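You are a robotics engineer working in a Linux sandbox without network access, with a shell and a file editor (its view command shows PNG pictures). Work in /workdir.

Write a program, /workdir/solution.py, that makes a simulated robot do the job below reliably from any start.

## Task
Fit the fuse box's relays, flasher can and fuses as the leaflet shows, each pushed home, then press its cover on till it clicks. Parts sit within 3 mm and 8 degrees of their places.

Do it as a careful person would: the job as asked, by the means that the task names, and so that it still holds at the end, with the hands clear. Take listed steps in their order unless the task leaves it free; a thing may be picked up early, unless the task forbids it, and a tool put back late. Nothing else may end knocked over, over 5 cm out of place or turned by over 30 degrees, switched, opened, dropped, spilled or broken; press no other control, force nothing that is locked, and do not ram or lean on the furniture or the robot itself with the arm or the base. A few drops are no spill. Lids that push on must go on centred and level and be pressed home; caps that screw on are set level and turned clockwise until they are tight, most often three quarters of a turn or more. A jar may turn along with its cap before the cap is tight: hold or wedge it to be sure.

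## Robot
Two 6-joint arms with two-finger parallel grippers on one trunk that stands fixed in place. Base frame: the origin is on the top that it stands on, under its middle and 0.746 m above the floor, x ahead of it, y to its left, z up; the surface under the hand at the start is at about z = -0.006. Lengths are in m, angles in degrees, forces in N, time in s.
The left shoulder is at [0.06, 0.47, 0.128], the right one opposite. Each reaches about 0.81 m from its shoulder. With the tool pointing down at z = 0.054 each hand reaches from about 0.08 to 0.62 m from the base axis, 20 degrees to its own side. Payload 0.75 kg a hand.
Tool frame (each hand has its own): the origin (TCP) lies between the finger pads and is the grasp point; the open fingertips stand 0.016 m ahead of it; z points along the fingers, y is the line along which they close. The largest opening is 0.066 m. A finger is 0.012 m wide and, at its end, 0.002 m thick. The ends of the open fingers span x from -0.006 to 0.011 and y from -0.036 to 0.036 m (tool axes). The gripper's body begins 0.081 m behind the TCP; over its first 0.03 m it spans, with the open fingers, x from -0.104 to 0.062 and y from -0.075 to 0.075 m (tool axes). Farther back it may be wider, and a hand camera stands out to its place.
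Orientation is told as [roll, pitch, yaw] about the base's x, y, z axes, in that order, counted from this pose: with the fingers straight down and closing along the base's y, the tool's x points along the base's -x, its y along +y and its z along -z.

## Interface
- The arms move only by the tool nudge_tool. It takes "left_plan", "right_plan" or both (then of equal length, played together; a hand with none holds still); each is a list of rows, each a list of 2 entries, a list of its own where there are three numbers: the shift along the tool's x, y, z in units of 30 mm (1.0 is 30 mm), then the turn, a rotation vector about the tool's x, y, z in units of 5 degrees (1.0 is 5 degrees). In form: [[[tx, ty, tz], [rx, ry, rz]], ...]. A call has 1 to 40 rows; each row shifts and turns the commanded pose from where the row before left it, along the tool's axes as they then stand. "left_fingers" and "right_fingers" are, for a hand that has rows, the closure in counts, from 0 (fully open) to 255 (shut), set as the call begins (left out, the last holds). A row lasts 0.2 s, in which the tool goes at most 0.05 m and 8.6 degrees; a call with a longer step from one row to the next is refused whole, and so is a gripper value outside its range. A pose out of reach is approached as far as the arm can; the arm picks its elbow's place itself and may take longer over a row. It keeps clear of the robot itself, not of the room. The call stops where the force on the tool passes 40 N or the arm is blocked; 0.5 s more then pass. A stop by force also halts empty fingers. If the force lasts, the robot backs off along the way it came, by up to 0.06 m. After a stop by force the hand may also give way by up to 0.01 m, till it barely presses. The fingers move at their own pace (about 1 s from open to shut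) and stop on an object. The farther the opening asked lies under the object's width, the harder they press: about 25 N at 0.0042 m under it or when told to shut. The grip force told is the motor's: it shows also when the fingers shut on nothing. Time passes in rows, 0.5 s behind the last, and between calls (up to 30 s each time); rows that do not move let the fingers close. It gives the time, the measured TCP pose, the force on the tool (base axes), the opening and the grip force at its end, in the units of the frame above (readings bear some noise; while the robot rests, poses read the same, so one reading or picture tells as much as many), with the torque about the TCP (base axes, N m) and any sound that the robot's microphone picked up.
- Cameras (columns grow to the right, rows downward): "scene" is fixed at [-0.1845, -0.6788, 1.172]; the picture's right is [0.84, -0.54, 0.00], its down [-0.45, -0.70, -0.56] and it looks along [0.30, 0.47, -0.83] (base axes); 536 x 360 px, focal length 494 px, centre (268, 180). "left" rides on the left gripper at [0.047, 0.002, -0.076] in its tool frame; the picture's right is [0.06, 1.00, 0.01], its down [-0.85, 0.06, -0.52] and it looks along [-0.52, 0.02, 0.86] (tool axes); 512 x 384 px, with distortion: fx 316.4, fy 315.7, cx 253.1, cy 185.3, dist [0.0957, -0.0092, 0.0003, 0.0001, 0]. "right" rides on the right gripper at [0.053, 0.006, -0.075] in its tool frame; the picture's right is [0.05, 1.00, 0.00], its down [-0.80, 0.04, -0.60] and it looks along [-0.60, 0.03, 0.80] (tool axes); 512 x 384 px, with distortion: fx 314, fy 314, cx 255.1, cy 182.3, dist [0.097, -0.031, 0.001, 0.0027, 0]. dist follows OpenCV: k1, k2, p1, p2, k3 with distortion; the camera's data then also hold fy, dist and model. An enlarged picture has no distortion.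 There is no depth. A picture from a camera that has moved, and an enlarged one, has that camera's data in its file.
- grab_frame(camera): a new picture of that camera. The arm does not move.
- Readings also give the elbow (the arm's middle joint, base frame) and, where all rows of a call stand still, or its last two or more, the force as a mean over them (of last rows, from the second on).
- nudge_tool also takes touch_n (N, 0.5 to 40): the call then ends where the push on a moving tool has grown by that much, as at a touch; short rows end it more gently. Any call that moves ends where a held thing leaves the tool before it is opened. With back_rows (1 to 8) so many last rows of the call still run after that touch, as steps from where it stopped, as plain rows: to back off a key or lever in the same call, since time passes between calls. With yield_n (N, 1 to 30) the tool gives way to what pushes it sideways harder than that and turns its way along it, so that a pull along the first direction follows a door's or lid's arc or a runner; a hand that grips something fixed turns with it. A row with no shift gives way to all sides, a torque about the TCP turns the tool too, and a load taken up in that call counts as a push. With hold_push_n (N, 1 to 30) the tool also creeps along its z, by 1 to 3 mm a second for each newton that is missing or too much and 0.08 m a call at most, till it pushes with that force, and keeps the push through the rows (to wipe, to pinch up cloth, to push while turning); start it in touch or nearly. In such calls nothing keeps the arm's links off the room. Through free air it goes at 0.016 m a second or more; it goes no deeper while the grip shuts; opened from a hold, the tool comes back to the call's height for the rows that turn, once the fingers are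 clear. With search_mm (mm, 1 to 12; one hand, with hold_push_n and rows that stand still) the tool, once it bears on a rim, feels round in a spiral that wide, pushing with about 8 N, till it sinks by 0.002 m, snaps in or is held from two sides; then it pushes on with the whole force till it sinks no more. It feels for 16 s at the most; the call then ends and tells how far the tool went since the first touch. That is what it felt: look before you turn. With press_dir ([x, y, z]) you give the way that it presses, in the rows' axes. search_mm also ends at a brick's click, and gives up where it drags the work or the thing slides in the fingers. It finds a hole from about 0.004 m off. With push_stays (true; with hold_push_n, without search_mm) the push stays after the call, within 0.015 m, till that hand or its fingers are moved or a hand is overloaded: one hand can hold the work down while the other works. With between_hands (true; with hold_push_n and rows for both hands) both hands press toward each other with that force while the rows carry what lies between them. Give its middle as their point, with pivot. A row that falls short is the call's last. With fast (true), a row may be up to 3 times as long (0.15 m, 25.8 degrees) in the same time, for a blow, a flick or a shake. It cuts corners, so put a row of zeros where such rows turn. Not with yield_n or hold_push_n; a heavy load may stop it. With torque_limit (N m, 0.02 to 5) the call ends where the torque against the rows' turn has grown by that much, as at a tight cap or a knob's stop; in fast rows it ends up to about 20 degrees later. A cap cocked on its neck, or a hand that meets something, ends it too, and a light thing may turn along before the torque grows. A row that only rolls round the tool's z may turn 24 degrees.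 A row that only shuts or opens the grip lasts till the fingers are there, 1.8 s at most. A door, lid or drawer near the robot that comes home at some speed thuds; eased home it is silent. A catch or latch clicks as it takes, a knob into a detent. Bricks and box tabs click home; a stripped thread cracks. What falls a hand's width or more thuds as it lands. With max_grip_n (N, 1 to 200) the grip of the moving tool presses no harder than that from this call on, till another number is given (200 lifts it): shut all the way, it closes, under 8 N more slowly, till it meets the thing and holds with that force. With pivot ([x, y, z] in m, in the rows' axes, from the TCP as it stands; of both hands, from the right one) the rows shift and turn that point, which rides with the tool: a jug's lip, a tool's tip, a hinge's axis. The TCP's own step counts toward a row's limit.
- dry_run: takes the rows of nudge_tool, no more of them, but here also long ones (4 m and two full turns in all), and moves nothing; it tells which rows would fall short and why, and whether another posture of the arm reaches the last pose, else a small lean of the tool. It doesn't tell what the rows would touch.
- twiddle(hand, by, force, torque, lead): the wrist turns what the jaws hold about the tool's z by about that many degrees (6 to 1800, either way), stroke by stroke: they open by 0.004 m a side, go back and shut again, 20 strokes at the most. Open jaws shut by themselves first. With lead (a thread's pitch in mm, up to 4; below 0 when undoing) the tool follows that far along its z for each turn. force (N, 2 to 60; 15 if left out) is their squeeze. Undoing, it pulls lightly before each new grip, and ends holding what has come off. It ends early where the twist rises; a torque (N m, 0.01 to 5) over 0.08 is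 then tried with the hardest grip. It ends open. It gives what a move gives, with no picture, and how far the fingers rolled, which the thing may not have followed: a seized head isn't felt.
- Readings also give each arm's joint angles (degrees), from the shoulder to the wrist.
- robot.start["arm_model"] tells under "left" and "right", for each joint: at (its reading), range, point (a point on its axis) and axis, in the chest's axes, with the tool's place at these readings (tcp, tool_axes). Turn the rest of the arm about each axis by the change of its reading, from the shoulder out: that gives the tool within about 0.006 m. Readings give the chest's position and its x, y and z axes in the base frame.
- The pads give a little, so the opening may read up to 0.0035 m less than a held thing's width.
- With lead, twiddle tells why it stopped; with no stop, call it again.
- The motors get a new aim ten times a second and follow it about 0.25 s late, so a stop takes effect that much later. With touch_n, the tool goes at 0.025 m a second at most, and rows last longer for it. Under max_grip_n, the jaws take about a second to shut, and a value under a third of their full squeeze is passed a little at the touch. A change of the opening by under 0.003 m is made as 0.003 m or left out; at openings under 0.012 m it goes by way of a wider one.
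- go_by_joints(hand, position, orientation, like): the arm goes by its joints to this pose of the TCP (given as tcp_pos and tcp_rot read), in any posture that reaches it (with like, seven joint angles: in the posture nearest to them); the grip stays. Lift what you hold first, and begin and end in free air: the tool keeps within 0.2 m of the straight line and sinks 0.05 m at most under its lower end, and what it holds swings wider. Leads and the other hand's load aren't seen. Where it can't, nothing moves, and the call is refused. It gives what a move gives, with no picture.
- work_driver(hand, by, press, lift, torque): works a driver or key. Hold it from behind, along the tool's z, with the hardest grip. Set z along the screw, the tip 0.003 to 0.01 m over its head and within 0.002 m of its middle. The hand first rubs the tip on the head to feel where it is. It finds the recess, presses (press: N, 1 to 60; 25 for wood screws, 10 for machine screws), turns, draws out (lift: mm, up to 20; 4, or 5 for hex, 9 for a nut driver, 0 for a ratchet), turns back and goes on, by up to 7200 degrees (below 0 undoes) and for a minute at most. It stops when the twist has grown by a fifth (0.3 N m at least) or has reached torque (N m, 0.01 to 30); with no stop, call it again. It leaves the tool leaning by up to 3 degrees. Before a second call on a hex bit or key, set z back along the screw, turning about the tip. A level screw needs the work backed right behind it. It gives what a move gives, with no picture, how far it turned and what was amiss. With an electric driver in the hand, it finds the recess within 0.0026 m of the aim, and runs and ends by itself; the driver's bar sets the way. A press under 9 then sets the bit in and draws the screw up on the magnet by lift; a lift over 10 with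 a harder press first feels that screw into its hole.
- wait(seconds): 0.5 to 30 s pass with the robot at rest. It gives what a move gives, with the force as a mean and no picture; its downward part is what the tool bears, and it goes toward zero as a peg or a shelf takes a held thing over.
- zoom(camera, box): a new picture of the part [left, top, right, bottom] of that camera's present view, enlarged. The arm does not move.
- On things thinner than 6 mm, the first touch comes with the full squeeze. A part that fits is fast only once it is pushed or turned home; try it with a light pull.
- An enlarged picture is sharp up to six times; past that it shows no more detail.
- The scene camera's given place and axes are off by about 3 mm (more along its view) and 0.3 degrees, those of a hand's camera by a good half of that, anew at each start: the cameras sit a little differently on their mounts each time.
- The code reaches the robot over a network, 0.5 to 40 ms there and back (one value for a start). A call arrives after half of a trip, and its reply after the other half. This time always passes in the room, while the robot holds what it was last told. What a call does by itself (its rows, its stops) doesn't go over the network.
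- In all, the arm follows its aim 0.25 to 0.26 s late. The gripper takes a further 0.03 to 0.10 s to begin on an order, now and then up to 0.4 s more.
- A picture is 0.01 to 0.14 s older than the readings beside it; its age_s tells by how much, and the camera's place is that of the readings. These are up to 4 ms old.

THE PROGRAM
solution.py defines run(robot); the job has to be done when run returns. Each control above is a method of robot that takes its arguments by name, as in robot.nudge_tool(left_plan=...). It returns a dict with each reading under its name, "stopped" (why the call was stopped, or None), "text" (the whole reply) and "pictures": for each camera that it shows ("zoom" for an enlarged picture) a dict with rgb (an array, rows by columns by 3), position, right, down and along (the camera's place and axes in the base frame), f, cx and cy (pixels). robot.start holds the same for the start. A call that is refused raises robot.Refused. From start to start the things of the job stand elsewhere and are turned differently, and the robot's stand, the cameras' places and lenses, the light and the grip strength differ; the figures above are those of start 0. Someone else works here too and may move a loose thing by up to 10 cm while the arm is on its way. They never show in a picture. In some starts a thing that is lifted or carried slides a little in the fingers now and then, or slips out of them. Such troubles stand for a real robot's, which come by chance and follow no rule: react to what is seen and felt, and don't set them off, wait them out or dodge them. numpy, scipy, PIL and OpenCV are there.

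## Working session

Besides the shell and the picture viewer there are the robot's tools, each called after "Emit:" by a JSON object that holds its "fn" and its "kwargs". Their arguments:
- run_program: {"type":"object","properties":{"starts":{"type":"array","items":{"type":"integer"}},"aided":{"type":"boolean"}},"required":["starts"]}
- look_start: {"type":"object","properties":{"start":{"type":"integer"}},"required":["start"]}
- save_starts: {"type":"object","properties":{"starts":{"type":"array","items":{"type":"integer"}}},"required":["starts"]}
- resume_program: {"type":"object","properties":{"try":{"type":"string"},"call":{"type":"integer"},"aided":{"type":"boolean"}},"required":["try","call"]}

Start 0 reads:
clock: 0.0
left_tcp_pos: [0.3429, 0.0808, 0.2103]
left_tcp_rot: [0.8, 0.5, -0.4]
left_force: [0.7, -0.1, -0.6]
left_wrist_torque: [0.0, -0.02, 0.02]
left_finger_gap: 0.0661
left_gripper_force: 0.0
left_joint angles: [54.0, 26.5, 0.0, 55.8, 0.0, 98.7, 53.6]
left_elbow: [0.1699, 0.318, 0.37]
right_tcp_pos: [0.2952, -0.1938, 0.2711]
right_tcp_rot: [-0.7, 0.6, 0.2]
right_force: [0.6, -0.6, -0.3]
right_wrist_torque: [0.0, 0.04, 0.03]
right_finger_gap: 0.0661
right_gripper_force: 0.0
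right_joint angles: [49.6, 1.9, 0.0, 79.5, 0.0, 99.5, 49.3]
right_elbow: [0.1052, -0.4169, 0.426]
chest position: [0.0001, -0.0001, 0.1279]
chest axes: [[1.0, -0.0005, 0.0], [0.0005, 1.0, 0.0], [0.0, 0.0, 1.0]]
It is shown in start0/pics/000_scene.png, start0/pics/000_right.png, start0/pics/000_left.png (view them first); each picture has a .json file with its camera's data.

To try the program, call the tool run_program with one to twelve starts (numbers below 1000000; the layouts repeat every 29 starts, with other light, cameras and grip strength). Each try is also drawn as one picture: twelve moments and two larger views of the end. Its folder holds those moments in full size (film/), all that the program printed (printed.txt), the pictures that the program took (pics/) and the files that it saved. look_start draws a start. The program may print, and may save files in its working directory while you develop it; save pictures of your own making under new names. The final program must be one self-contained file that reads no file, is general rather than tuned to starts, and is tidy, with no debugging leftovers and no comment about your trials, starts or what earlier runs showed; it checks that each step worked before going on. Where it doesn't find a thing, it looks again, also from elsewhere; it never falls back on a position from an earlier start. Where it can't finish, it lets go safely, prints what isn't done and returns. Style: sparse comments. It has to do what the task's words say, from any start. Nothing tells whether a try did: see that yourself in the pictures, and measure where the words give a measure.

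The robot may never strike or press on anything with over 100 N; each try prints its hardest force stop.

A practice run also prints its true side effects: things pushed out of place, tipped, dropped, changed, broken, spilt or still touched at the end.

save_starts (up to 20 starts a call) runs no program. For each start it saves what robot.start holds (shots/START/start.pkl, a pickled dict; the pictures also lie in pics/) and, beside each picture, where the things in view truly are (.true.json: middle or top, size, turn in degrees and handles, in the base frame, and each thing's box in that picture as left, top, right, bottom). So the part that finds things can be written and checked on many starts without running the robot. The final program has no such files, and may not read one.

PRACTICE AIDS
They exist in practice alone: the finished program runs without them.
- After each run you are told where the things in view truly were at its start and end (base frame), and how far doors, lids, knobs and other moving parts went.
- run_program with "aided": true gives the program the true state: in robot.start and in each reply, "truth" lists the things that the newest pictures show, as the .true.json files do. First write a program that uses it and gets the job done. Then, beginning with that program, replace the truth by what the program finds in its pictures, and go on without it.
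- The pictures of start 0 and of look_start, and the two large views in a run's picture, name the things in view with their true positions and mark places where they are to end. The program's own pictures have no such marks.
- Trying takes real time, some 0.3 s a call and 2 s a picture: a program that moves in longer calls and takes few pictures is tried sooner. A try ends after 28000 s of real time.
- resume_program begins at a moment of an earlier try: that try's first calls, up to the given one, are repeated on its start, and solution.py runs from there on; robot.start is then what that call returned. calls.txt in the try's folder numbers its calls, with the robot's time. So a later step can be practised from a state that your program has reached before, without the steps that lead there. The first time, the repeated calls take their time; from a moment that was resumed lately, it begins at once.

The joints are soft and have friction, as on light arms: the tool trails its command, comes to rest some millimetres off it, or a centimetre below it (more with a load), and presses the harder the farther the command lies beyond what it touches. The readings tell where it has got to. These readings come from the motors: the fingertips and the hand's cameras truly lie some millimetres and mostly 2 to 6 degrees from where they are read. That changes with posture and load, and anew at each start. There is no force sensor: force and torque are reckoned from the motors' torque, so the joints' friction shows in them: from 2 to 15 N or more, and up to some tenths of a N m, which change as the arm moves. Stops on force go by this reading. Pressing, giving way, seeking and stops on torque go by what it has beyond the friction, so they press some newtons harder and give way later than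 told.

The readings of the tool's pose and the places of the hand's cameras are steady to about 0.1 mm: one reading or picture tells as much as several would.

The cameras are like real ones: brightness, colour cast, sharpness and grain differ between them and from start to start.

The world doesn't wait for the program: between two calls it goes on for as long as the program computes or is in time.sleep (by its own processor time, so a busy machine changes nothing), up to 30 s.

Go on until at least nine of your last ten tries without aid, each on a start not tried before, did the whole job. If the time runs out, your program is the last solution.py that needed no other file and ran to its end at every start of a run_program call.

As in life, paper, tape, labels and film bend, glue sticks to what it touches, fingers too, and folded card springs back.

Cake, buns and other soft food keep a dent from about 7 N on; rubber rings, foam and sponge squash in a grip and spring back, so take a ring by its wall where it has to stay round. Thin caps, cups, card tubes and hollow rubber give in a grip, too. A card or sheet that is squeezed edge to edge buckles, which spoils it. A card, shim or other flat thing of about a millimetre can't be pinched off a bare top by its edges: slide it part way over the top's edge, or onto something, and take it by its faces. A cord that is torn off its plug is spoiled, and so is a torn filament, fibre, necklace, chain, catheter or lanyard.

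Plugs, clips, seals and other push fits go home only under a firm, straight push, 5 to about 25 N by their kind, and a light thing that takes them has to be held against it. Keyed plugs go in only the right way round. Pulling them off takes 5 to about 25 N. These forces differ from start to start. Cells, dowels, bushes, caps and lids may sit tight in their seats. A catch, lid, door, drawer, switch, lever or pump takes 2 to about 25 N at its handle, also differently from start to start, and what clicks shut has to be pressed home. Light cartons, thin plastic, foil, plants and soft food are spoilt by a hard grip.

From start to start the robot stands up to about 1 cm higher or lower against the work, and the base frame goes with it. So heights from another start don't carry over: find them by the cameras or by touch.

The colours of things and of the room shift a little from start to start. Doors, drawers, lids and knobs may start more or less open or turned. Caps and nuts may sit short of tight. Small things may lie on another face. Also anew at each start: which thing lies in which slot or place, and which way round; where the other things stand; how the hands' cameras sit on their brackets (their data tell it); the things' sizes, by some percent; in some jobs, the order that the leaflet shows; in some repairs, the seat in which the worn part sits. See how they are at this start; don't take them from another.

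```bash
cd /workdir; ls -laR . | head -50; cat start0/pics/*.json; nproc; free -g; python3 -c "import cv2, scipy, numpy; print(cv2.__version__, scipy.__version__, numpy.__version__)"
```

```text
.:
total 16
drwxr-xr-x  4 agent agent 4096 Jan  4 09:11 .
drwxr-xr-x 22 root  root  4096 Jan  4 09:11 ..
drwxr-xr-x  2 agent agent 4096 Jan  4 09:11 pics
drwxr-xr-x  3 agent agent 4096 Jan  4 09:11 start0

./pics:
total 8
drwxr-xr-x 2 agent agent 4096 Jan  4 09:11 .
drwxr-xr-x 4 agent agent 4096 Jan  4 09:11 ..

./start0:
total 12
drwxr-xr-x 3 agent agent 4096 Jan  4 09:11 .
drwxr-xr-x 4 agent agent 4096 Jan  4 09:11 ..
drwxr-xr-x 2 agent agent 4096 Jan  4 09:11 pics

./start0/pics:
total 876
drwxr-xr-x 2 agent agent   4096 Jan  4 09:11 .
drwxr-xr-x 3 agent agent   4096 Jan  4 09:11 ..
-rw-r--r-- 1 agent agent    274 Jan  1  1970 000_left.json
-rw-r--r-- 1 agent agent 312587 Jan  1  1970 000_left.png
-rw-r--r-- 1 agent agent    274 Jan  1  1970 000_right.json
-rw-r--r-- 1 agent agent 285601 Jan  1  1970 000_right.png
-rw-r--r-- 1 agent agent    199 Jan  1  1970 000_scene.json
-rw-r--r-- 1 agent agent 271234 Jan  1  1970 000_scene.png
{"position": [0.2967, 0.0823, 0.2871], "right": [-0.0573, 0.9983, 0.0022], "down": [0.8576, 0.0481, 0.5121], "along": [0.5112, 0.0312, -0.859], "f": 316.4, "cx": 253.1, "cy": 185.3, "fy": 315.7, "dist": [0.0957, -0.0092, 0.0003, 0.0001, 0], "model": "radial", "age_s": 0.02}{"position": [0.2421, -0.186, 0.3466], "right": [-0.0582, 0.9982, -0.0143], "down": [0.8044, 0.0554, 0.5914], "along": [0.5912, 0.0229, -0.8062], "f": 314.0, "cx": 255.1, "cy": 182.3, "fy": 314.0, "dist": [0.097, -0.031, 0.001, 0.0027, 0], "model": "radial", "age_s": 0.038}{"position": [-0.1845, -0.6788, 1.172], "right": [0.8425, -0.5387, 0.0], "down": [-0.4475, -0.6998, -0.5568],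 "along": [0.2999, 0.4691, -0.8306], "f": 494.5, "cx": 268.0, "cy": 180.0, "age_s": 0.026}2
               total        used        free      shared  buff/cache   available
Mem:               3           0           3           0           0           3
Swap:              0           0           0
4.12.0 1.16.1 2.3.5
```

View /workdir/start0/pics/000_scene.png

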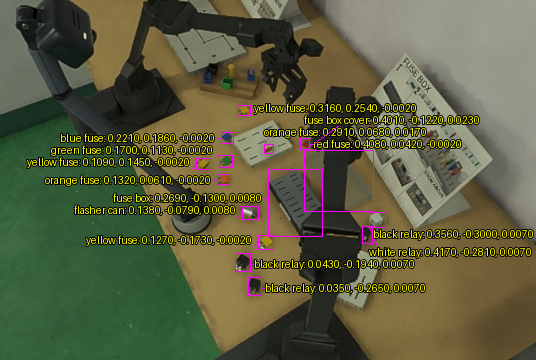

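View /workdir/start0/pics/000_right.png

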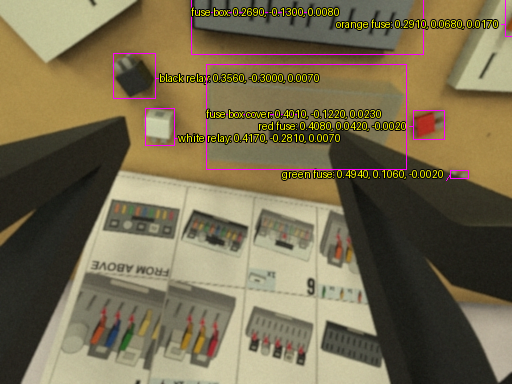

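View /workdir/start0/pics/000_left.png

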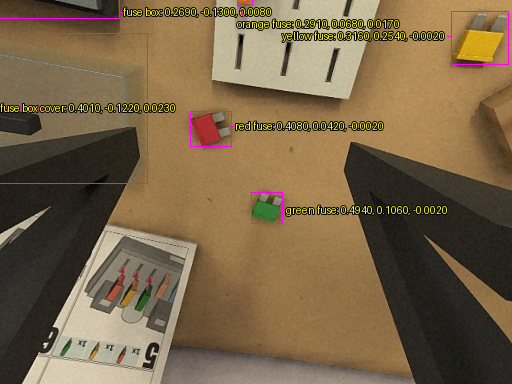

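Emit:
{"fn": "save_starts", "kwargs": {"starts": [0,1,2,3,4,5,6,7,8,9,10,11]}}

```text
shots/0: start.pkl, pics/000_scene.true.json, pics/000_right.true.json, pics/000_left.true.json
shots/1: start.pkl, pics/000_scene.true.json, pics/000_right.true.json, pics/000_left.true.json
shots/2: start.pkl, pics/000_scene.true.json, pics/000_right.true.json, pics/000_left.true.json
shots/3: start.pkl, pics/000_scene.true.json, pics/000_right.true.json, pics/000_left.true.json
shots/4: start.pkl, pics/000_scene.true.json, pics/000_right.true.json, pics/000_left.true.json
shots/5: start.pkl, pics/000_scene.true.json, pics/000_right.true.json, pics/000_left.true.json
shots/6: start.pkl, pics/000_scene.true.json, pics/000_right.true.json, pics/000_left.true.json
shots/7: start.pkl, pics/000_scene.true.json, pics/000_right.true.json, pics/000_left.true.json
shots/8: start.pkl, pics/000_scene.true.json, pics/000_right.true.json, pics/000_left.true.json
shots/9: start.pkl, pics/000_scene.true.json, pics/000_right.true.json, pics/000_left.true.json
shots/10: start.pkl, pics/000_scene.true.json, pics/000_right.true.json, pics/000_left.true.json
shots/11: start.pkl, pics/000_scene.true.json, pics/000_right.true.json, pics/000_left.true.json
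```

Emit:
{"fn": "look_start", "kwargs": {"start": 1}}

```text
clock: 0.0
left_tcp_pos: [0.3329, 0.2527, 0.2661]
left_tcp_rot: [0.6, 0.7, -0.1]
left_force: [0.2, 0.0, -0.2]
left_wrist_torque: [-0.03, 0.0, -0.02]
left_finger_gap: 0.0659
left_gripper_force: 0.1
left_joint angles: [38.5, -1.0, 0.0, 84.0, 0.0, 98.0, 38.4]
left_elbow: [0.1029, 0.436, 0.4289]
right_tcp_pos: [0.2834, -0.052, 0.25]
right_tcp_rot: [-1.0, 0.5, 0.2]
right_force: [-0.3, -0.4, -0.7]
right_wrist_torque: [0.02, 0.0, -0.03]
right_finger_gap: 0.0659
right_gripper_force: 0.1
right_joint angles: [61.9, 26.9, 0.0, 47.4, 0.0, 106.8, 61.6]
right_elbow: [0.1489, -0.303, 0.369]
chest position: [0.0, -0.0001, 0.1281]
chest axes: [[1.0, 0.0, 0.0], [0.0, 1.0, 0.0], [0.0, 0.0, 1.0]]
pictures: runs/002_start1/pics/000_scene.png, runs/002_start1/pics/000_right.png, runs/002_start1/pics/000_left.png
```

```bash
cd /workdir; ls -R shots/0; cat shots/0/pics/000_scene.true.json; echo; python3 -c "
import pickle
d=pickle.load(open('shots/0/start.pkl','rb'))
for k,v in d.items():
    if k!='pictures': print(k,repr(v))
for k,v in d['pictures'].items():
    print(k,{a:(b if a!='rgb' else b.shape) for a,b in v.items()})
"
```

```text
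shots/0:
pics
start.pkl

shots/0/pics:
000_left.json
000_left.png
000_left.true.json
000_right.json
000_right.png
000_right.true.json
000_scene.json
000_scene.png
000_scene.true.json
{"time_s": 0.0, "things": [{"name": "fuse box", "centre": [0.269, -0.13, 0.008], "size": [0.202, 0.096, 0.028], "yaw": -94.0, "tilt": 0, "foot_top_z": [-0.006, 0.022], "box": [268, 169, 322, 236]}, {"name": "red fuse", "centre": [0.408, 0.042, -0.002], "size": [0.009, 0.028, 0.032], "yaw": 113.0, "tilt": 87, "foot_top_z": [-0.007, 0.003], "box": [300, 138, 309, 149]}, {"name": "yellow fuse", "centre": [0.109, 0.145, -0.002], "size": [0.009, 0.028, 0.032], "yaw": 111.0, "tilt": 87, "foot_top_z": [-0.007, 0.003], "box": [196, 158, 209, 169]}, {"name": "yellow fuse", "centre": [0.316, 0.254, -0.002], "size": [0.009, 0.028, 0.032], "yaw": 178.0, "tilt": 87, "foot_top_z": [-0.007, 0.003], "box": [237, 105, 250, 115]}, {"name": "green fuse", "centre": [0.17, 0.113, -0.002], "size": [0.009, 0.028, 0.032], "yaw": -174.0, "tilt": 87, "foot_top_z": [-0.007, 0.003], "box": [219, 155, 232, 167]}, {"name": "blue fuse", "centre": [0.221, 0.186, -0.002], "size": [0.009, 0.028, 0.032], "yaw": -77.0, "tilt": 87, "foot_top_z": [-0.007, 0.003], "box": [221, 132, 233, 143]}, {"name": "orange fuse", "centre": [0.291, 0.068, 0.017], "size": [0.009, 0.028, 0.032], "yaw": 87.0, "tilt": 0, "foot_top_z": [0.002, 0.033], "box": [264, 144, 273, 153]}, {"name": "green fuse", "centre": [0.494, 0.106, -0.002], "size": [0.009, 0.028, 0.032], "yaw": 166.0, "tilt": 87, "foot_top_z": [-0.007, 0.003]}, {"name": "yellow fuse", "centre": [0.127, -0.173, -0.002], "size": [0.009, 0.028, 0.032], "yaw": -174.0, "tilt": 87, "foot_top_z": [-0.007, 0.003], "box": [258, 235, 273, 249]}, {"name": "orange fuse", "centre": [0.132, 0.061, -0.002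], "size": [0.009, 0.028, 0.032], "yaw": 162.0, "tilt": 87, "foot_top_z": [-0.007, 0.003], "box": [217, 174, 229, 184]}, {"name": "black relay", "centre": [0.043, -0.194, 0.007], "size": [0.026, 0.026, 0.034], "yaw": -157.0, "tilt": 90, "foot_top_z": [-0.006, 0.02], "box": [235, 253, 250, 271]}, {"name": "white relay", "centre": [0.417, -0.281, 0.007], "size": [0.026, 0.026, 0.034], "yaw": -8.0, "tilt": 90, "foot_top_z": [-0.006, 0.02], "box": [369, 212, 385, 227]}, {"name": "black relay", "centre": [0.035, -0.265, 0.007], "size": [0.026, 0.026, 0.034], "yaw": -142.0, "tilt": 90, "foot_top_z": [-0.006, 0.02], "box": [248, 277, 261, 295]}, {"name": "flasher can", "centre": [0.138, -0.079, 0.008], "size": [0.028, 0.028, 0.039], "yaw": 124.0, "tilt": 92, "foot_top_z": [-0.007, 0.022], "box": [242, 206, 258, 219]}, {"name": "black relay", "centre": [0.356, -0.3, 0.007], "size": [0.026, 0.026, 0.034], "yaw": -153.0, "tilt": 90, "foot_top_z": [-0.006, 0.02], "box": [362, 226, 372, 243]}, {"name": "fuse box cover", "centre": [0.401, -0.122, 0.023], "size": [0.201, 0.095, 0.059], "yaw": 86.0, "tilt": 0, "foot_top_z": [-0.006, 0.053], "box": [304, 150, 373, 211]}]}
stopped None
text 'clock: 0.0\nleft_tcp_pos: [0.3429, 0.0808, 0.2103]\nleft_tcp_rot: [0.8, 0.5, -0.4]\nleft_force: [0.7, -0.1, -0.6]\nleft_wrist_torque: [0.0, -0.02, 0.02]\nleft_finger_gap: 0.0661\nleft_gripper_force: 0.0\nleft_joint angles: [54.0, 26.5, 0.0, 55.8, 0.0, 98.7, 53.6]\nleft_elbow: [0.1699, 0.318, 0.37]\nright_tcp_pos: [0.2952, -0.1938, 0.2711]\nright_tcp_rot: [-0.7, 0.6, 0.2]\nright_force: [0.6, -0.6, -0.3]\nright_wrist_torque: [0.0, 0.04, 0.03]\nright_finger_gap: 0.0661\nright_gripper_force: 0.0\nright_joint angles: [49.6, 1.9, 0.0, 79.5, 0.0, 99.5, 49.3]\nright_elbow: [0.1052, -0.4169, 0.426]\nchest position: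 [0.0001, -0.0001, 0.1279]\nchest axes: [[1.0, -0.0005, 0.0], [0.0005, 1.0, 0.0], [0.0, 0.0, 1.0]]'
clock 0.0
left_tcp_pos [0.3429, 0.0808, 0.2103]
left_tcp_rot [0.8, 0.5, -0.4]
left_force [0.7, -0.1, -0.6]
left_wrist_torque [0.0, -0.02, 0.02]
left_finger_gap 0.0661
left_gripper_force 0.0
left_joint angles [54.0, 26.5, 0.0, 55.8, 0.0, 98.7, 53.6]
left_elbow [0.1699, 0.318, 0.37]
right_tcp_pos [0.2952, -0.1938, 0.2711]
right_tcp_rot [-0.7, 0.6, 0.2]
right_force [0.6, -0.6, -0.3]
right_wrist_torque [0.0, 0.04, 0.03]
right_finger_gap 0.0661
right_gripper_force 0.0
right_joint angles [49.6, 1.9, 0.0, 79.5, 0.0, 99.5, 49.3]
right_elbow [0.1052, -0.4169, 0.426]
chest position [0.0001, -0.0001, 0.1279]
chest axes [[1.0, -0.0005, 0.0], [0.0005, 1.0, 0.0], [0.0, 0.0, 1.0]]
arm_model {'left': {'at': [54.03, 26.52, 0.0, 55.81, -0.01, 98.68, 53.56], 'range': [[-175.0, 175.0], [-104.0, 70.0], [0.0, 0.0], [2.0, 178.0], [-175.0, 175.0], [-105.0, 126.0], [-175.0, 175.0]], 'point': [[0.06, 0.47, -0.048], [0.06, 0.47, 0.0], [0.06, 0.47, 0.0], [0.17, 0.3185, 0.2419], [0.2864, 0.158, 0.2685], [0.3446, 0.0778, 0.2819], [0.3435, 0.0793, 0.1771]], 'axis': [[0.0, 0.0, -1.0], [0.8094, 0.5873, 0.0], [0.0, 0.0, 0.0], [0.8094, 0.5873, 0.0], [-0.5821, 0.8021, -0.1333], [0.8093, 0.5874, 0.0002], [0.0103, -0.0145, 0.9998]], 'slides': [False, False, False, False, False, False, False], 'tcp': [0.3426, 0.0807, 0.0822], 'tool_axes': [[-0.9999, 0.0074, 0.0096], [0.0075, 0.9999, 0.0144], [-0.0095, 0.0145, -0.9999]]}, 'right': {'at': [49.58, 1.87, 0.0, 79.51, 0.02, 99.54, 49.32], 'range': [[-175.0, 175.0], [-104.0, 70.0], [0.0, 0.0], [2.0, 178.0], [-175.0, 175.0], [-105.0, 126.0], [-175.0, 175.0]], 'point': [[0.06, -0.47, -0.048], [0.06, -0.47, 0.0], [0.06, -0.47, 0.0], [0.1049, -0.4172, 0.2979], [0.2332, -0.2667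, 0.3279], [0.2973, -0.1914, 0.3429], [0.2962, -0.1927, 0.2381]], 'axis': [[0.0, 0.0, 1.0], [-0.7613, 0.6484, 0.0], [0.0, 0.0, 0.0], [-0.7613, 0.6484, 0.0], [0.6411, 0.7527, 0.1498], [-0.7613, 0.6484, 0.0003], [-0.0107, -0.0121, -0.9999]], 'slides': [False, False, False, False, False, False, False], 'tcp': [0.2952, -0.1938, 0.1431], 'tool_axes': [[-0.9999, -0.0036, 0.0099], [-0.0038, 0.9999, -0.012], [-0.0099, -0.0121, -0.9999]]}}
scene {'position': array([-0.1845, -0.6788,  1.172 ]), 'right': array([ 0.8425, -0.5387,  0.    ]), 'down': array([-0.4475, -0.6998, -0.5568]), 'along': array([ 0.2999,  0.4691, -0.8306]), 'f': 494.5, 'cx': 268.0, 'cy': 180.0, 'age_s': 0.026, 'rgb': (360, 536, 3)}
right {'position': array([ 0.2421, -0.186 ,  0.3466]), 'right': array([-0.0582,  0.9982, -0.0143]), 'down': array([0.8044, 0.0554, 0.5914]), 'along': array([ 0.5912,  0.0229, -0.8062]), 'f': 314.0, 'cx': 255.1, 'cy': 182.3, 'fy': 314.0, 'dist': array([ 0.097 , -0.031 ,  0.001 ,  0.0027,  0.    ]), 'model': 'radial', 'age_s': 0.038, 'rgb': (384, 512, 3)}
left {'position': array([0.2967, 0.0823, 0.2871]), 'right': array([-0.0573,  0.9983,  0.0022]), 'down': array([0.8576, 0.0481, 0.5121]), 'along': array([ 0.5112,  0.0312, -0.859 ]), 'f': 316.4, 'cx': 253.1, 'cy': 185.3, 'fy': 315.7, 'dist': array([ 0.0957, -0.0092,  0.0003,  0.0001,  0.    ]), 'model': 'radial', 'age_s': 0.02, 'rgb': (384, 512, 3)}
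```

View /workdir/runs/002_start1/pics/000_scene.png

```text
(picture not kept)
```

```bash
cd /workdir; mkdir -p tmp; cat > tmp/mont.py <<'E'
import pickle,sys,numpy as np,cv2
def mont(ids,cam,out,cols=3):
    ims=[]
    for s in ids:
        d=pickle.load(open(f'shots/{s}/start.pkl','rb'))
        im=d['pictures'][cam]['rgb'][...,::-1].copy()
        p=d['pictures'][cam]
        print(s,im.shape,p['position'],p['along'],p['f'])
        im=cv2.resize(im,(536,360))
        cv2.putText(im,str(s),(5,20),0,0.7,(0,255,255),2)
        ims.append(im)
    while len(ims)%cols: ims.append(ims[0]*0)
    cv2.imwrite(out,np.vstack([np.hstack(ims[i:i+cols]) for i in range(0,len(ims),cols)]))
if __name__=='__main__':
    mont(range(int(sys.argv[1]),int(sys.argv[2])),sys.argv[3],'tmp/m.png')
E
python3 tmp/mont.py 0 12 scene
```

```text
0 (360, 536, 3) [-0.1845 -0.6788  1.172 ] [ 0.2999  0.4691 -0.8306] 494.5
1 (360, 536, 3) [0.2925 0.7629 0.6723] [-0.0807 -0.7564 -0.6491] 415.5
2 (360, 536, 3) [-0.3399  0.5836  0.69  ] [ 0.5623 -0.5914 -0.578 ] 487.3
3 (360, 536, 3) [-0.4198 -0.8913  1.3173] [ 0.444   0.5046 -0.7404] 494.5
4 (360, 536, 3) [-0.1951  0.2375  0.8856] [ 0.4634 -0.3024 -0.833 ] 422.9
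5 (360, 536, 3) [0.1379 0.7704 0.62  ] [ 0.0817 -0.7684 -0.6347] 477.2
6 (360, 536, 3) [-0.6217 -1.1846  1.0434] [ 0.4808  0.7052 -0.521 ] 494.5
7 (360, 536, 3) [-0.5379  0.6686  0.814 ] [ 0.593  -0.5839 -0.5545] 494.5
8 (360, 536, 3) [-0.4811 -0.6562  1.4828] [ 0.4361  0.3878 -0.8121] 494.5
9 (360, 536, 3) [-0.1646  0.3019  0.8371] [ 0.4926 -0.3291 -0.8056] 439.6
10 (360, 536, 3) [-0.3     0.3756  1.1357] [ 0.4431 -0.3926 -0.806 ] 494.5
11 (360, 536, 3) [-0.12   -0.0269  1.0018] [ 0.3561  0.0663 -0.9321] 402.4
```

View /workdir/tmp/m.png

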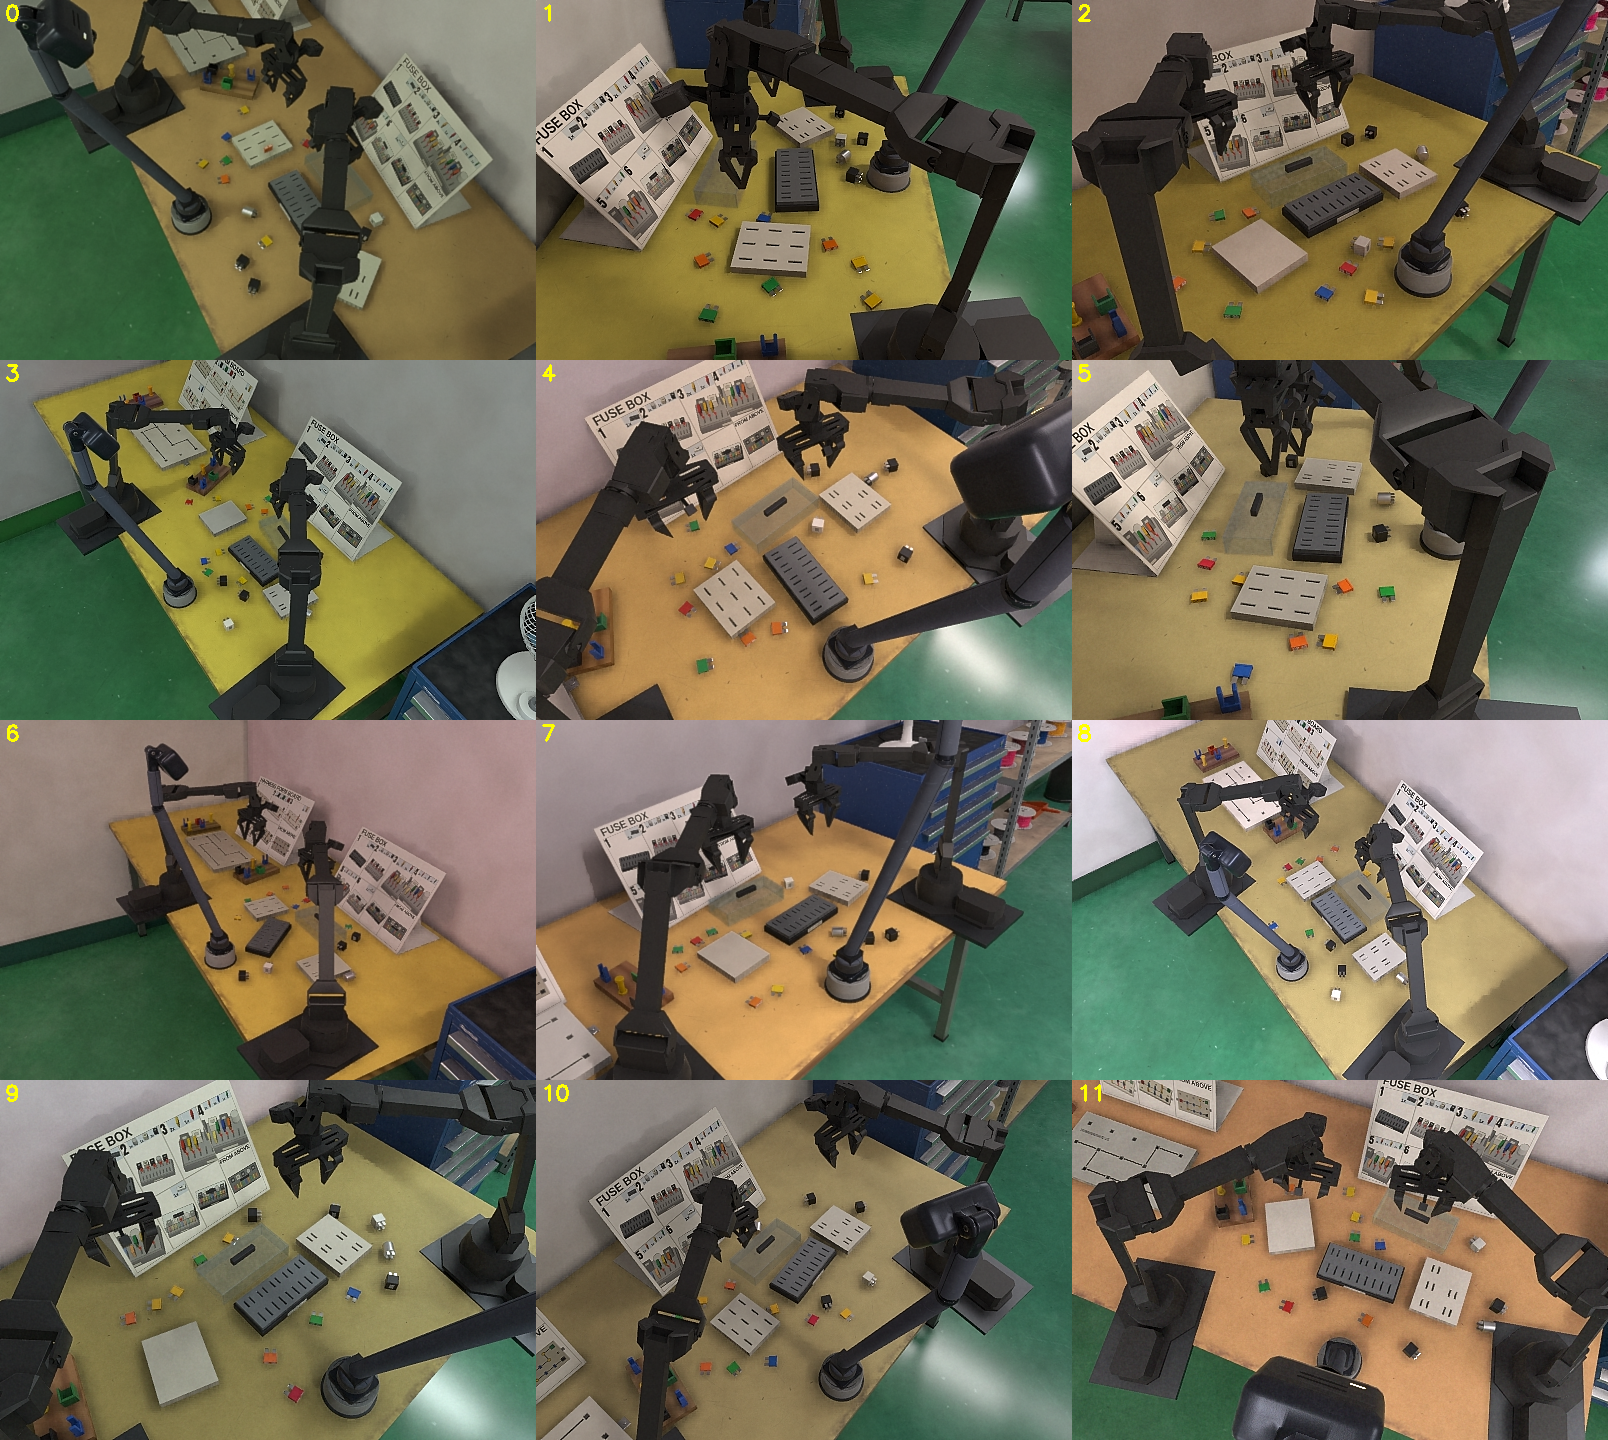

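Emit:
{"fn": "save_starts", "kwargs": {"starts": [12,13,14,15,16,17,18,19,20,21,22,23,24,25,26,27,28,29,30,58]}}

```text
shots/12: start.pkl, pics/000_scene.true.json, pics/000_right.true.json, pics/000_left.true.json
shots/13: start.pkl, pics/000_scene.true.json, pics/000_right.true.json, pics/000_left.true.json
shots/14: start.pkl, pics/000_scene.true.json, pics/000_right.true.json, pics/000_left.true.json
shots/15: start.pkl, pics/000_scene.true.json, pics/000_right.true.json, pics/000_left.true.json
shots/16: start.pkl, pics/000_scene.true.json, pics/000_right.true.json, pics/000_left.true.json
shots/17: start.pkl, pics/000_scene.true.json, pics/000_right.true.json, pics/000_left.true.json
shots/18: start.pkl, pics/000_scene.true.json, pics/000_right.true.json, pics/000_left.true.json
shots/19: start.pkl, pics/000_scene.true.json, pics/000_right.true.json, pics/000_left.true.json
shots/20: start.pkl, pics/000_scene.true.json, pics/000_right.true.json, pics/000_left.true.json
shots/21: start.pkl, pics/000_scene.true.json, pics/000_right.true.json, pics/000_left.true.json
shots/22: start.pkl, pics/000_scene.true.json, pics/000_right.true.json, pics/000_left.true.json
shots/23: start.pkl, pics/000_scene.true.json, pics/000_right.true.json, pics/000_left.true.json
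shots/24: start.pkl, pics/000_scene.true.json, pics/000_right.true.json, pics/000_left.true.json
shots/25: start.pkl, pics/000_scene.true.json, pics/000_right.true.json, pics/000_left.true.json
shots/26: start.pkl, pics/000_scene.true.json, pics/000_right.true.json, pics/000_left.true.json
shots/27: start.pkl, pics/000_scene.true.json, pics/000_right.true.json, pics/000_left.true.json
shots/28: start.pkl, pics/000_scene.true.json, pics/000_right.true.json, pics/000_left.true.json
shots/29: start.pkl, pics/000_scene.true.json, pics/000_right.true.json, pics/000_left.true.json
shots/30: start.pkl, pics/000_scene.true.json, pics/000_right.true.json, pics/000_left.true.json
shots/58: start.pkl, pics/000_scene.true.json, pics/000_right.true.json, pics/000_left.true.json
```

```bash
cd /workdir; python3 tmp/mont.py 12 24 scene; cat > tmp/truth.py <<'E'
import json,sys,glob
def truth(s):
    T=[]
    for c in ['scene','left','right']:
        for t in json.load(open(f'shots/{s}/pics/000_{c}.true.json'))['things']:
            if not any(u['name']==t['name'] and u['centre']==t['centre'] for u in T): T.append(t)
    return T
if __name__=='__main__':
    for s in list(range(31))+[58]:
        T=truth(s)
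        print(s,len(T),[ (t['name'][-5:],t['centre'],t['size'],t['yaw']) for t in T if 'box' in t['name']])
        print('     ',sorted(set((t['name'].split()[-1],tuple(t['size']),t['tilt']) for t in T if 'box' not in t['name'])))
E
python3 tmp/truth.py
```

```text
12 (360, 536, 3) [-0.3617 -0.8469  1.4815] [ 0.3169  0.4844 -0.8154] 494.5
13 (360, 536, 3) [-0.3143  0.6533  1.1133] [ 0.3444 -0.5019 -0.7934] 494.5
14 (360, 536, 3) [-0.3905 -1.0137  1.3725] [ 0.4148  0.549  -0.7256] 494.5
15 (360, 536, 3) [-0.0206  0.0279  1.0512] [ 0.2981 -0.058  -0.9528] 494.5
16 (360, 536, 3) [-0.3179 -0.8146  0.922 ] [ 0.426   0.6651 -0.6133] 494.5
17 (360, 536, 3) [-0.1737  0.1352  0.8894] [ 0.4489 -0.3019 -0.8411] 335.6
18 (360, 536, 3) [-0.338   0.4381  0.733 ] [ 0.5602 -0.4442 -0.6992] 394.4
19 (360, 536, 3) [ 0.1267 -0.7901  0.7091] [ 0.1244  0.704  -0.6992] 444.3
20 (360, 536, 3) [0.048  0.0927 1.026 ] [ 0.155  -0.1073 -0.9821] 289.8
21 (360, 536, 3) [-0.1162 -0.3358  1.2891] [ 0.2483  0.3039 -0.9198] 494.5
22 (360, 536, 3) [-0.5027  0.7688  0.7855] [ 0.6017 -0.5887 -0.5398] 494.5
23 (360, 536, 3) [-0.2852  0.5829  0.6101] [ 0.5671 -0.6037 -0.5603] 494.5
0 16 [('e box', [0.269, -0.13, 0.008], [0.202, 0.096, 0.028], -94.0), ('cover', [0.401, -0.122, 0.023], [0.201, 0.095, 0.059], 86.0)]
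      [('can', (0.028, 0.028, 0.039), 92), ('fuse', (0.009, 0.028, 0.032), 0), ('fuse', (0.009, 0.028, 0.032), 87), ('relay', (0.026, 0.026, 0.034), 90)]
1 16 [('e box', [0.231, -0.01, 0.015], [0.211, 0.101, 0.03], -93.0), ('cover', [0.395, -0.046, 0.03], [0.21, 0.1, 0.061], 76.0)]
      [('can', (0.029, 0.029, 0.04), 92), ('fuse', (0.009, 0.029, 0.033), 87), ('relay', (0.028, 0.028, 0.036), 90)]
2 16 [('e box', [0.27, -0.031, 0.009], [0.213, 0.102, 0.03], -98.0), ('cover', [0.396, -0.042, 0.025], [0.212, 0.101, 0.062], -101.0)]
      [('can', (0.03, 0.03, 0.041), 92), ('fuse', (0.009, 0.029, 0.033), 87), ('relay', (0.028, 0.028, 0.036), 90)]
3 16 [('e box', [0.275, -0.058, 0.012], [0.201, 0.096, 0.028], -93.0), ('cover', [0.407, -0.053, 0.027], [0.2, 0.095, 0.058], -105.0)]
      [('can', (0.028, 0.028, 0.039), 92), ('fuse', (0.008, 0.027, 0.032), 87), ('relay', (0.026, 0.026, 0.034), 90)]
4 16 [('e box', [0.206, -0.023, 0.007], [0.212, 0.101, 0.03], 2.0), ('cover', [0.398, -0.062, 0.023], [0.211, 0.1, 0.061], -79.0)]
      [('can', (0.029, 0.029, 0.041), 92), ('fuse', (0.009, 0.029, 0.033), 87), ('relay', (0.028, 0.028, 0.036), 90)]
5 16 [('e box', [0.257, -0.015, 0.006], [0.204, 0.097, 0.029], -89.0), ('cover', [0.394, -0.024, 0.021], [0.203, 0.096, 0.059], -88.0)]
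      [('block', (0.118, 0.143, 0.019), 0), ('can', (0.028, 0.028, 0.039), 92), ('fuse', (0.009, 0.028, 0.032), 87), ('relay', (0.027, 0.027, 0.034), 90)]
6 16 [('e box', [0.201, 0.002, 0.01], [0.2, 0.095, 0.028], -148.0), ('cover', [0.39, -0.055, 0.025], [0.199, 0.094, 0.058], -95.0)]
      [('can', (0.028, 0.028, 0.038), 92), ('fork', (0.016, 0.026, 0.061), 0), ('fuse', (0.008, 0.027, 0.031), 87), ('relay', (0.026, 0.026, 0.034), 90)]
7 16 [('e box', [0.258, -0.102, 0.008], [0.202, 0.096, 0.028], -87.0), ('cover', [0.428, -0.045, 0.023], [0.201, 0.095, 0.059], -92.0)]
      [('block', (0.117, 0.142, 0.019), 0), ('can', (0.028, 0.028, 0.039), 92), ('fuse', (0.009, 0.028, 0.032), 87), ('relay', (0.026, 0.026, 0.034), 90)]
8 16 [('e box', [0.251, 0.018, 0.013], [0.21, 0.1, 0.029], -102.0), ('cover', [0.371, -0.001, 0.029], [0.209, 0.099, 0.061], -103.0)]
      [('can', (0.029, 0.029, 0.04), 92), ('fuse', (0.009, 0.029, 0.033), 87), ('relay', (0.027, 0.027, 0.035), 90)]
9 16 [('e box', [0.25, -0.016, 0.01], [0.202, 0.096, 0.028], -82.0), ('cover', [0.363, 0.014, 0.025], [0.201, 0.095, 0.058], -81.0)]
      [('can', (0.028, 0.028, 0.039), 92), ('fuse', (0.008, 0.028, 0.032), 87), ('relay', (0.026, 0.026, 0.034), 90)]
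10 16 [('e box', [0.301, -0.145, 0.008], [0.2, 0.095, 0.028], -75.0), ('cover', [0.414, -0.102, 0.023], [0.199, 0.094, 0.058], -81.0)]
      [('can', (0.028, 0.028, 0.038), 92), ('fuse', (0.008, 0.027, 0.031), 87), ('relay', (0.026, 0.026, 0.034), 90)]
11 16 [('e box', [0.231, -0.014, 0.012], [0.21, 0.1, 0.029], -100.0), ('cover', [0.398, -0.134, 0.027], [0.209, 0.099, 0.061], -107.0)]
      [('can', (0.029, 0.029, 0.04), 92), ('fuse', (0.009, 0.029, 0.033), 87), ('relay', (0.027, 0.027, 0.035), 90)]
12 16 [('e box', [0.272, -0.035, 0.012], [0.2, 0.095, 0.028], 85.0), ('cover', [0.388, -0.044, 0.027], [0.199, 0.094, 0.058], -97.0)]
      [('block', (0.116, 0.14, 0.019), 0), ('can', (0.028, 0.028, 0.038), 92), ('fuse', (0.008, 0.027, 0.031), 87), ('relay', (0.026, 0.026, 0.034), 90)]
13 16 [('e box', [0.201, 0.026, 0.01], [0.21, 0.1, 0.029], -25.0), ('cover', [0.389, -0.01, 0.026], [0.209, 0.099, 0.061], -95.0)]
      [('can', (0.029, 0.029, 0.04), 92), ('fuse', (0.009, 0.029, 0.033), 87), ('relay', (0.028, 0.028, 0.035), 90)]
14 16 [('e box', [0.292, -0.022, 0.013], [0.2, 0.096, 0.028], -93.0), ('cover', [0.42, -0.046, 0.028], [0.199, 0.095, 0.058], -103.0)]
      [('can', (0.028, 0.028, 0.038), 92), ('fuse', (0.008, 0.027, 0.031), 87), ('relay', (0.026, 0.026, 0.034), 90)]
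15 16 [('e box', [0.245, -0.028, 0.012], [0.205, 0.098, 0.029], -87.0), ('cover', [0.373, -0.076, 0.028], [0.204, 0.097, 0.06], -91.0)]
      [('can', (0.028, 0.028, 0.039), 92), ('fuse', (0.009, 0.028, 0.032), 87), ('relay', (0.027, 0.027, 0.035), 90)]
16 16 [('e box', [0.263, 0.07, 0.011], [0.206, 0.098, 0.029], -83.0), ('cover', [0.384, 0.065, 0.026], [0.205, 0.097, 0.06], -83.0)]
      [('can', (0.028, 0.028, 0.039), 92), ('fuse', (0.009, 0.028, 0.032), 87), ('relay', (0.027, 0.027, 0.035), 90)]
17 16 [('e box', [0.282, -0.239, 0.012], [0.211, 0.101, 0.03], -158.0), ('cover', [0.464, -0.245, 0.028], [0.21, 0.1, 0.061], 96.0)]
      [('can', (0.029, 0.029, 0.04), 92), ('fuse', (0.009, 0.029, 0.033), 87), ('relay', (0.028, 0.028, 0.035), 90)]
18 16 [('e box', [0.125, 0.029, 0.008], [0.199, 0.095, 0.028], -84.0), ('cover', [0.367, -0.124, 0.023], [0.199, 0.094, 0.058], 85.0)]
      [('can', (0.028, 0.028, 0.038), 92), ('fuse', (0.008, 0.027, 0.031), 87), ('relay', (0.026, 0.026, 0.034), 90)]
19 16 [('e box', [0.203, -0.176, 0.008], [0.198, 0.094, 0.028], -85.0), ('cover', [0.43, -0.182, 0.023], [0.197, 0.093, 0.057], -81.0)]
      [('block', (0.115, 0.139, 0.018), 180), ('can', (0.027, 0.027, 0.038), 92), ('fuse', (0.008, 0.027, 0.031), 87), ('holder', (0.03, 0.028, 0.041), 0), ('relay', (0.026, 0.026, 0.033), 90)]
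20 16 [('e box', [0.196, -0.102, 0.01], [0.2, 0.095, 0.028], 150.0), ('cover', [0.372, -0.116, 0.025], [0.199, 0.094, 0.058], -81.0)]
      [('can', (0.028, 0.028, 0.038), 92), ('fuse', (0.008, 0.027, 0.031), 87), ('relay', (0.026, 0.026, 0.034), 90)]
21 16 [('e box', [0.232, 0.008, 0.005], [0.208, 0.099, 0.029], -98.0), ('cover', [0.352, -0.005, 0.021], [0.207, 0.098, 0.06], -100.0)]
      [('can', (0.029, 0.029, 0.04), 92), ('fuse', (0.009, 0.028, 0.033), 87), ('relay', (0.027, 0.027, 0.035), 90)]
22 16 [('e box', [0.293, 0.019, 0.007], [0.207, 0.098, 0.029], -81.0), ('cover', [0.405, 0.06, 0.022], [0.206, 0.098, 0.06], -80.0)]
      [('block', (0.12, 0.145, 0.019), 180), ('can', (0.029, 0.029, 0.04), 92), ('fuse', (0.009, 0.028, 0.032), 87), ('relay', (0.027, 0.027, 0.035), 0), ('relay', (0.027, 0.027, 0.035), 90)]
23 16 [('e box', [0.169, 0.035, 0.008], [0.199, 0.095, 0.028], -90.0), ('cover', [0.413, 0.002, 0.023], [0.198, 0.094, 0.058], -83.0)]
      [('block', (0.116, 0.14, 0.019), 180), ('can', (0.028, 0.028, 0.038), 92), ('fuse', (0.008, 0.027, 0.031), 87), ('relay', (0.026, 0.026, 0.034), 90)]
24 16 [('e box', [0.28, 0.025, 0.012], [0.2, 0.095, 0.028], -80.0), ('cover', [0.406, -0.006, 0.027], [0.199, 0.094, 0.058], -90.0)]
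      [('can', (0.028, 0.028, 0.038), 92), ('fuse', (0.008, 0.027, 0.031), 87), ('relay', (0.026, 0.026, 0.034), 90)]
25 16 [('e box', [0.242, -0.061, 0.009], [0.202, 0.096, 0.028], -98.0), ('cover', [0.362, -0.079, 0.025], [0.201, 0.095, 0.059], -99.0)]
      [('can', (0.028, 0.028, 0.039), 92), ('fuse', (0.009, 0.028, 0.032), 87), ('relay', (0.026, 0.026, 0.034), 90)]
26 16 [('e box', [0.236, -0.01, 0.013], [0.211, 0.1, 0.03], -99.0), ('cover', [0.452, 0.112, 0.029], [0.21, 0.099, 0.061], -101.0)]
      [('block', (0.122, 0.148, 0.02), 180), ('can', (0.029, 0.029, 0.04), 92), ('fuse', (0.009, 0.029, 0.033), 75), ('fuse', (0.009, 0.029, 0.033), 87), ('relay', (0.028, 0.028, 0.035), 90)]
27 16 [('e box', [0.264, -0.002, 0.006], [0.203, 0.097, 0.028], -86.0), ('cover', [0.397, 0.03, 0.021], [0.202, 0.096, 0.059], -76.0)]
      [('can', (0.028, 0.028, 0.039), 92), ('fuse', (0.009, 0.028, 0.032), 87), ('relay', (0.027, 0.027, 0.034), 90)]
28 16 [('e box', [0.249, -0.046, 0.013], [0.2, 0.095, 0.028], -82.0), ('cover', [0.399, 0.005, 0.028], [0.199, 0.094, 0.058], 90.0)]
      [('block', (0.116, 0.14, 0.019), 0), ('can', (0.028, 0.028, 0.038), 92), ('fuse', (0.008, 0.027, 0.031), 87), ('relay', (0.026, 0.026, 0.034), 90)]
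29 16 [('e box', [0.269, -0.13, 0.008], [0.202, 0.096, 0.028], -94.0), ('cover', [0.401, -0.122, 0.023], [0.201, 0.095, 0.059], 86.0)]
      [('can', (0.028, 0.028, 0.039), 92), ('fuse', (0.009, 0.028, 0.032), 0), ('fuse', (0.009, 0.028, 0.032), 87), ('relay', (0.026, 0.026, 0.034), 90)]
30 16 [('e box', [0.231, -0.01, 0.015], [0.211, 0.101, 0.03], -93.0), ('cover', [0.395, -0.046, 0.03], [0.21, 0.1, 0.061], 76.0)]
      [('block', (0.122, 0.148, 0.02), 0), ('can', (0.029, 0.029, 0.04), 92), ('fuse', (0.009, 0.029, 0.033), 87), ('relay', (0.028, 0.028, 0.036), 90)]
58 16 [('e box', [0.269, -0.13, 0.008], [0.202, 0.096, 0.028], -94.0), ('cover', [0.401, -0.122, 0.023], [0.201, 0.095, 0.059], 86.0)]
      [('can', (0.028, 0.028, 0.039), 92), ('fuse', (0.009, 0.028, 0.032), 0), ('fuse', (0.009, 0.028, 0.032), 87), ('relay', (0.026, 0.026, 0.034), 90)]
```

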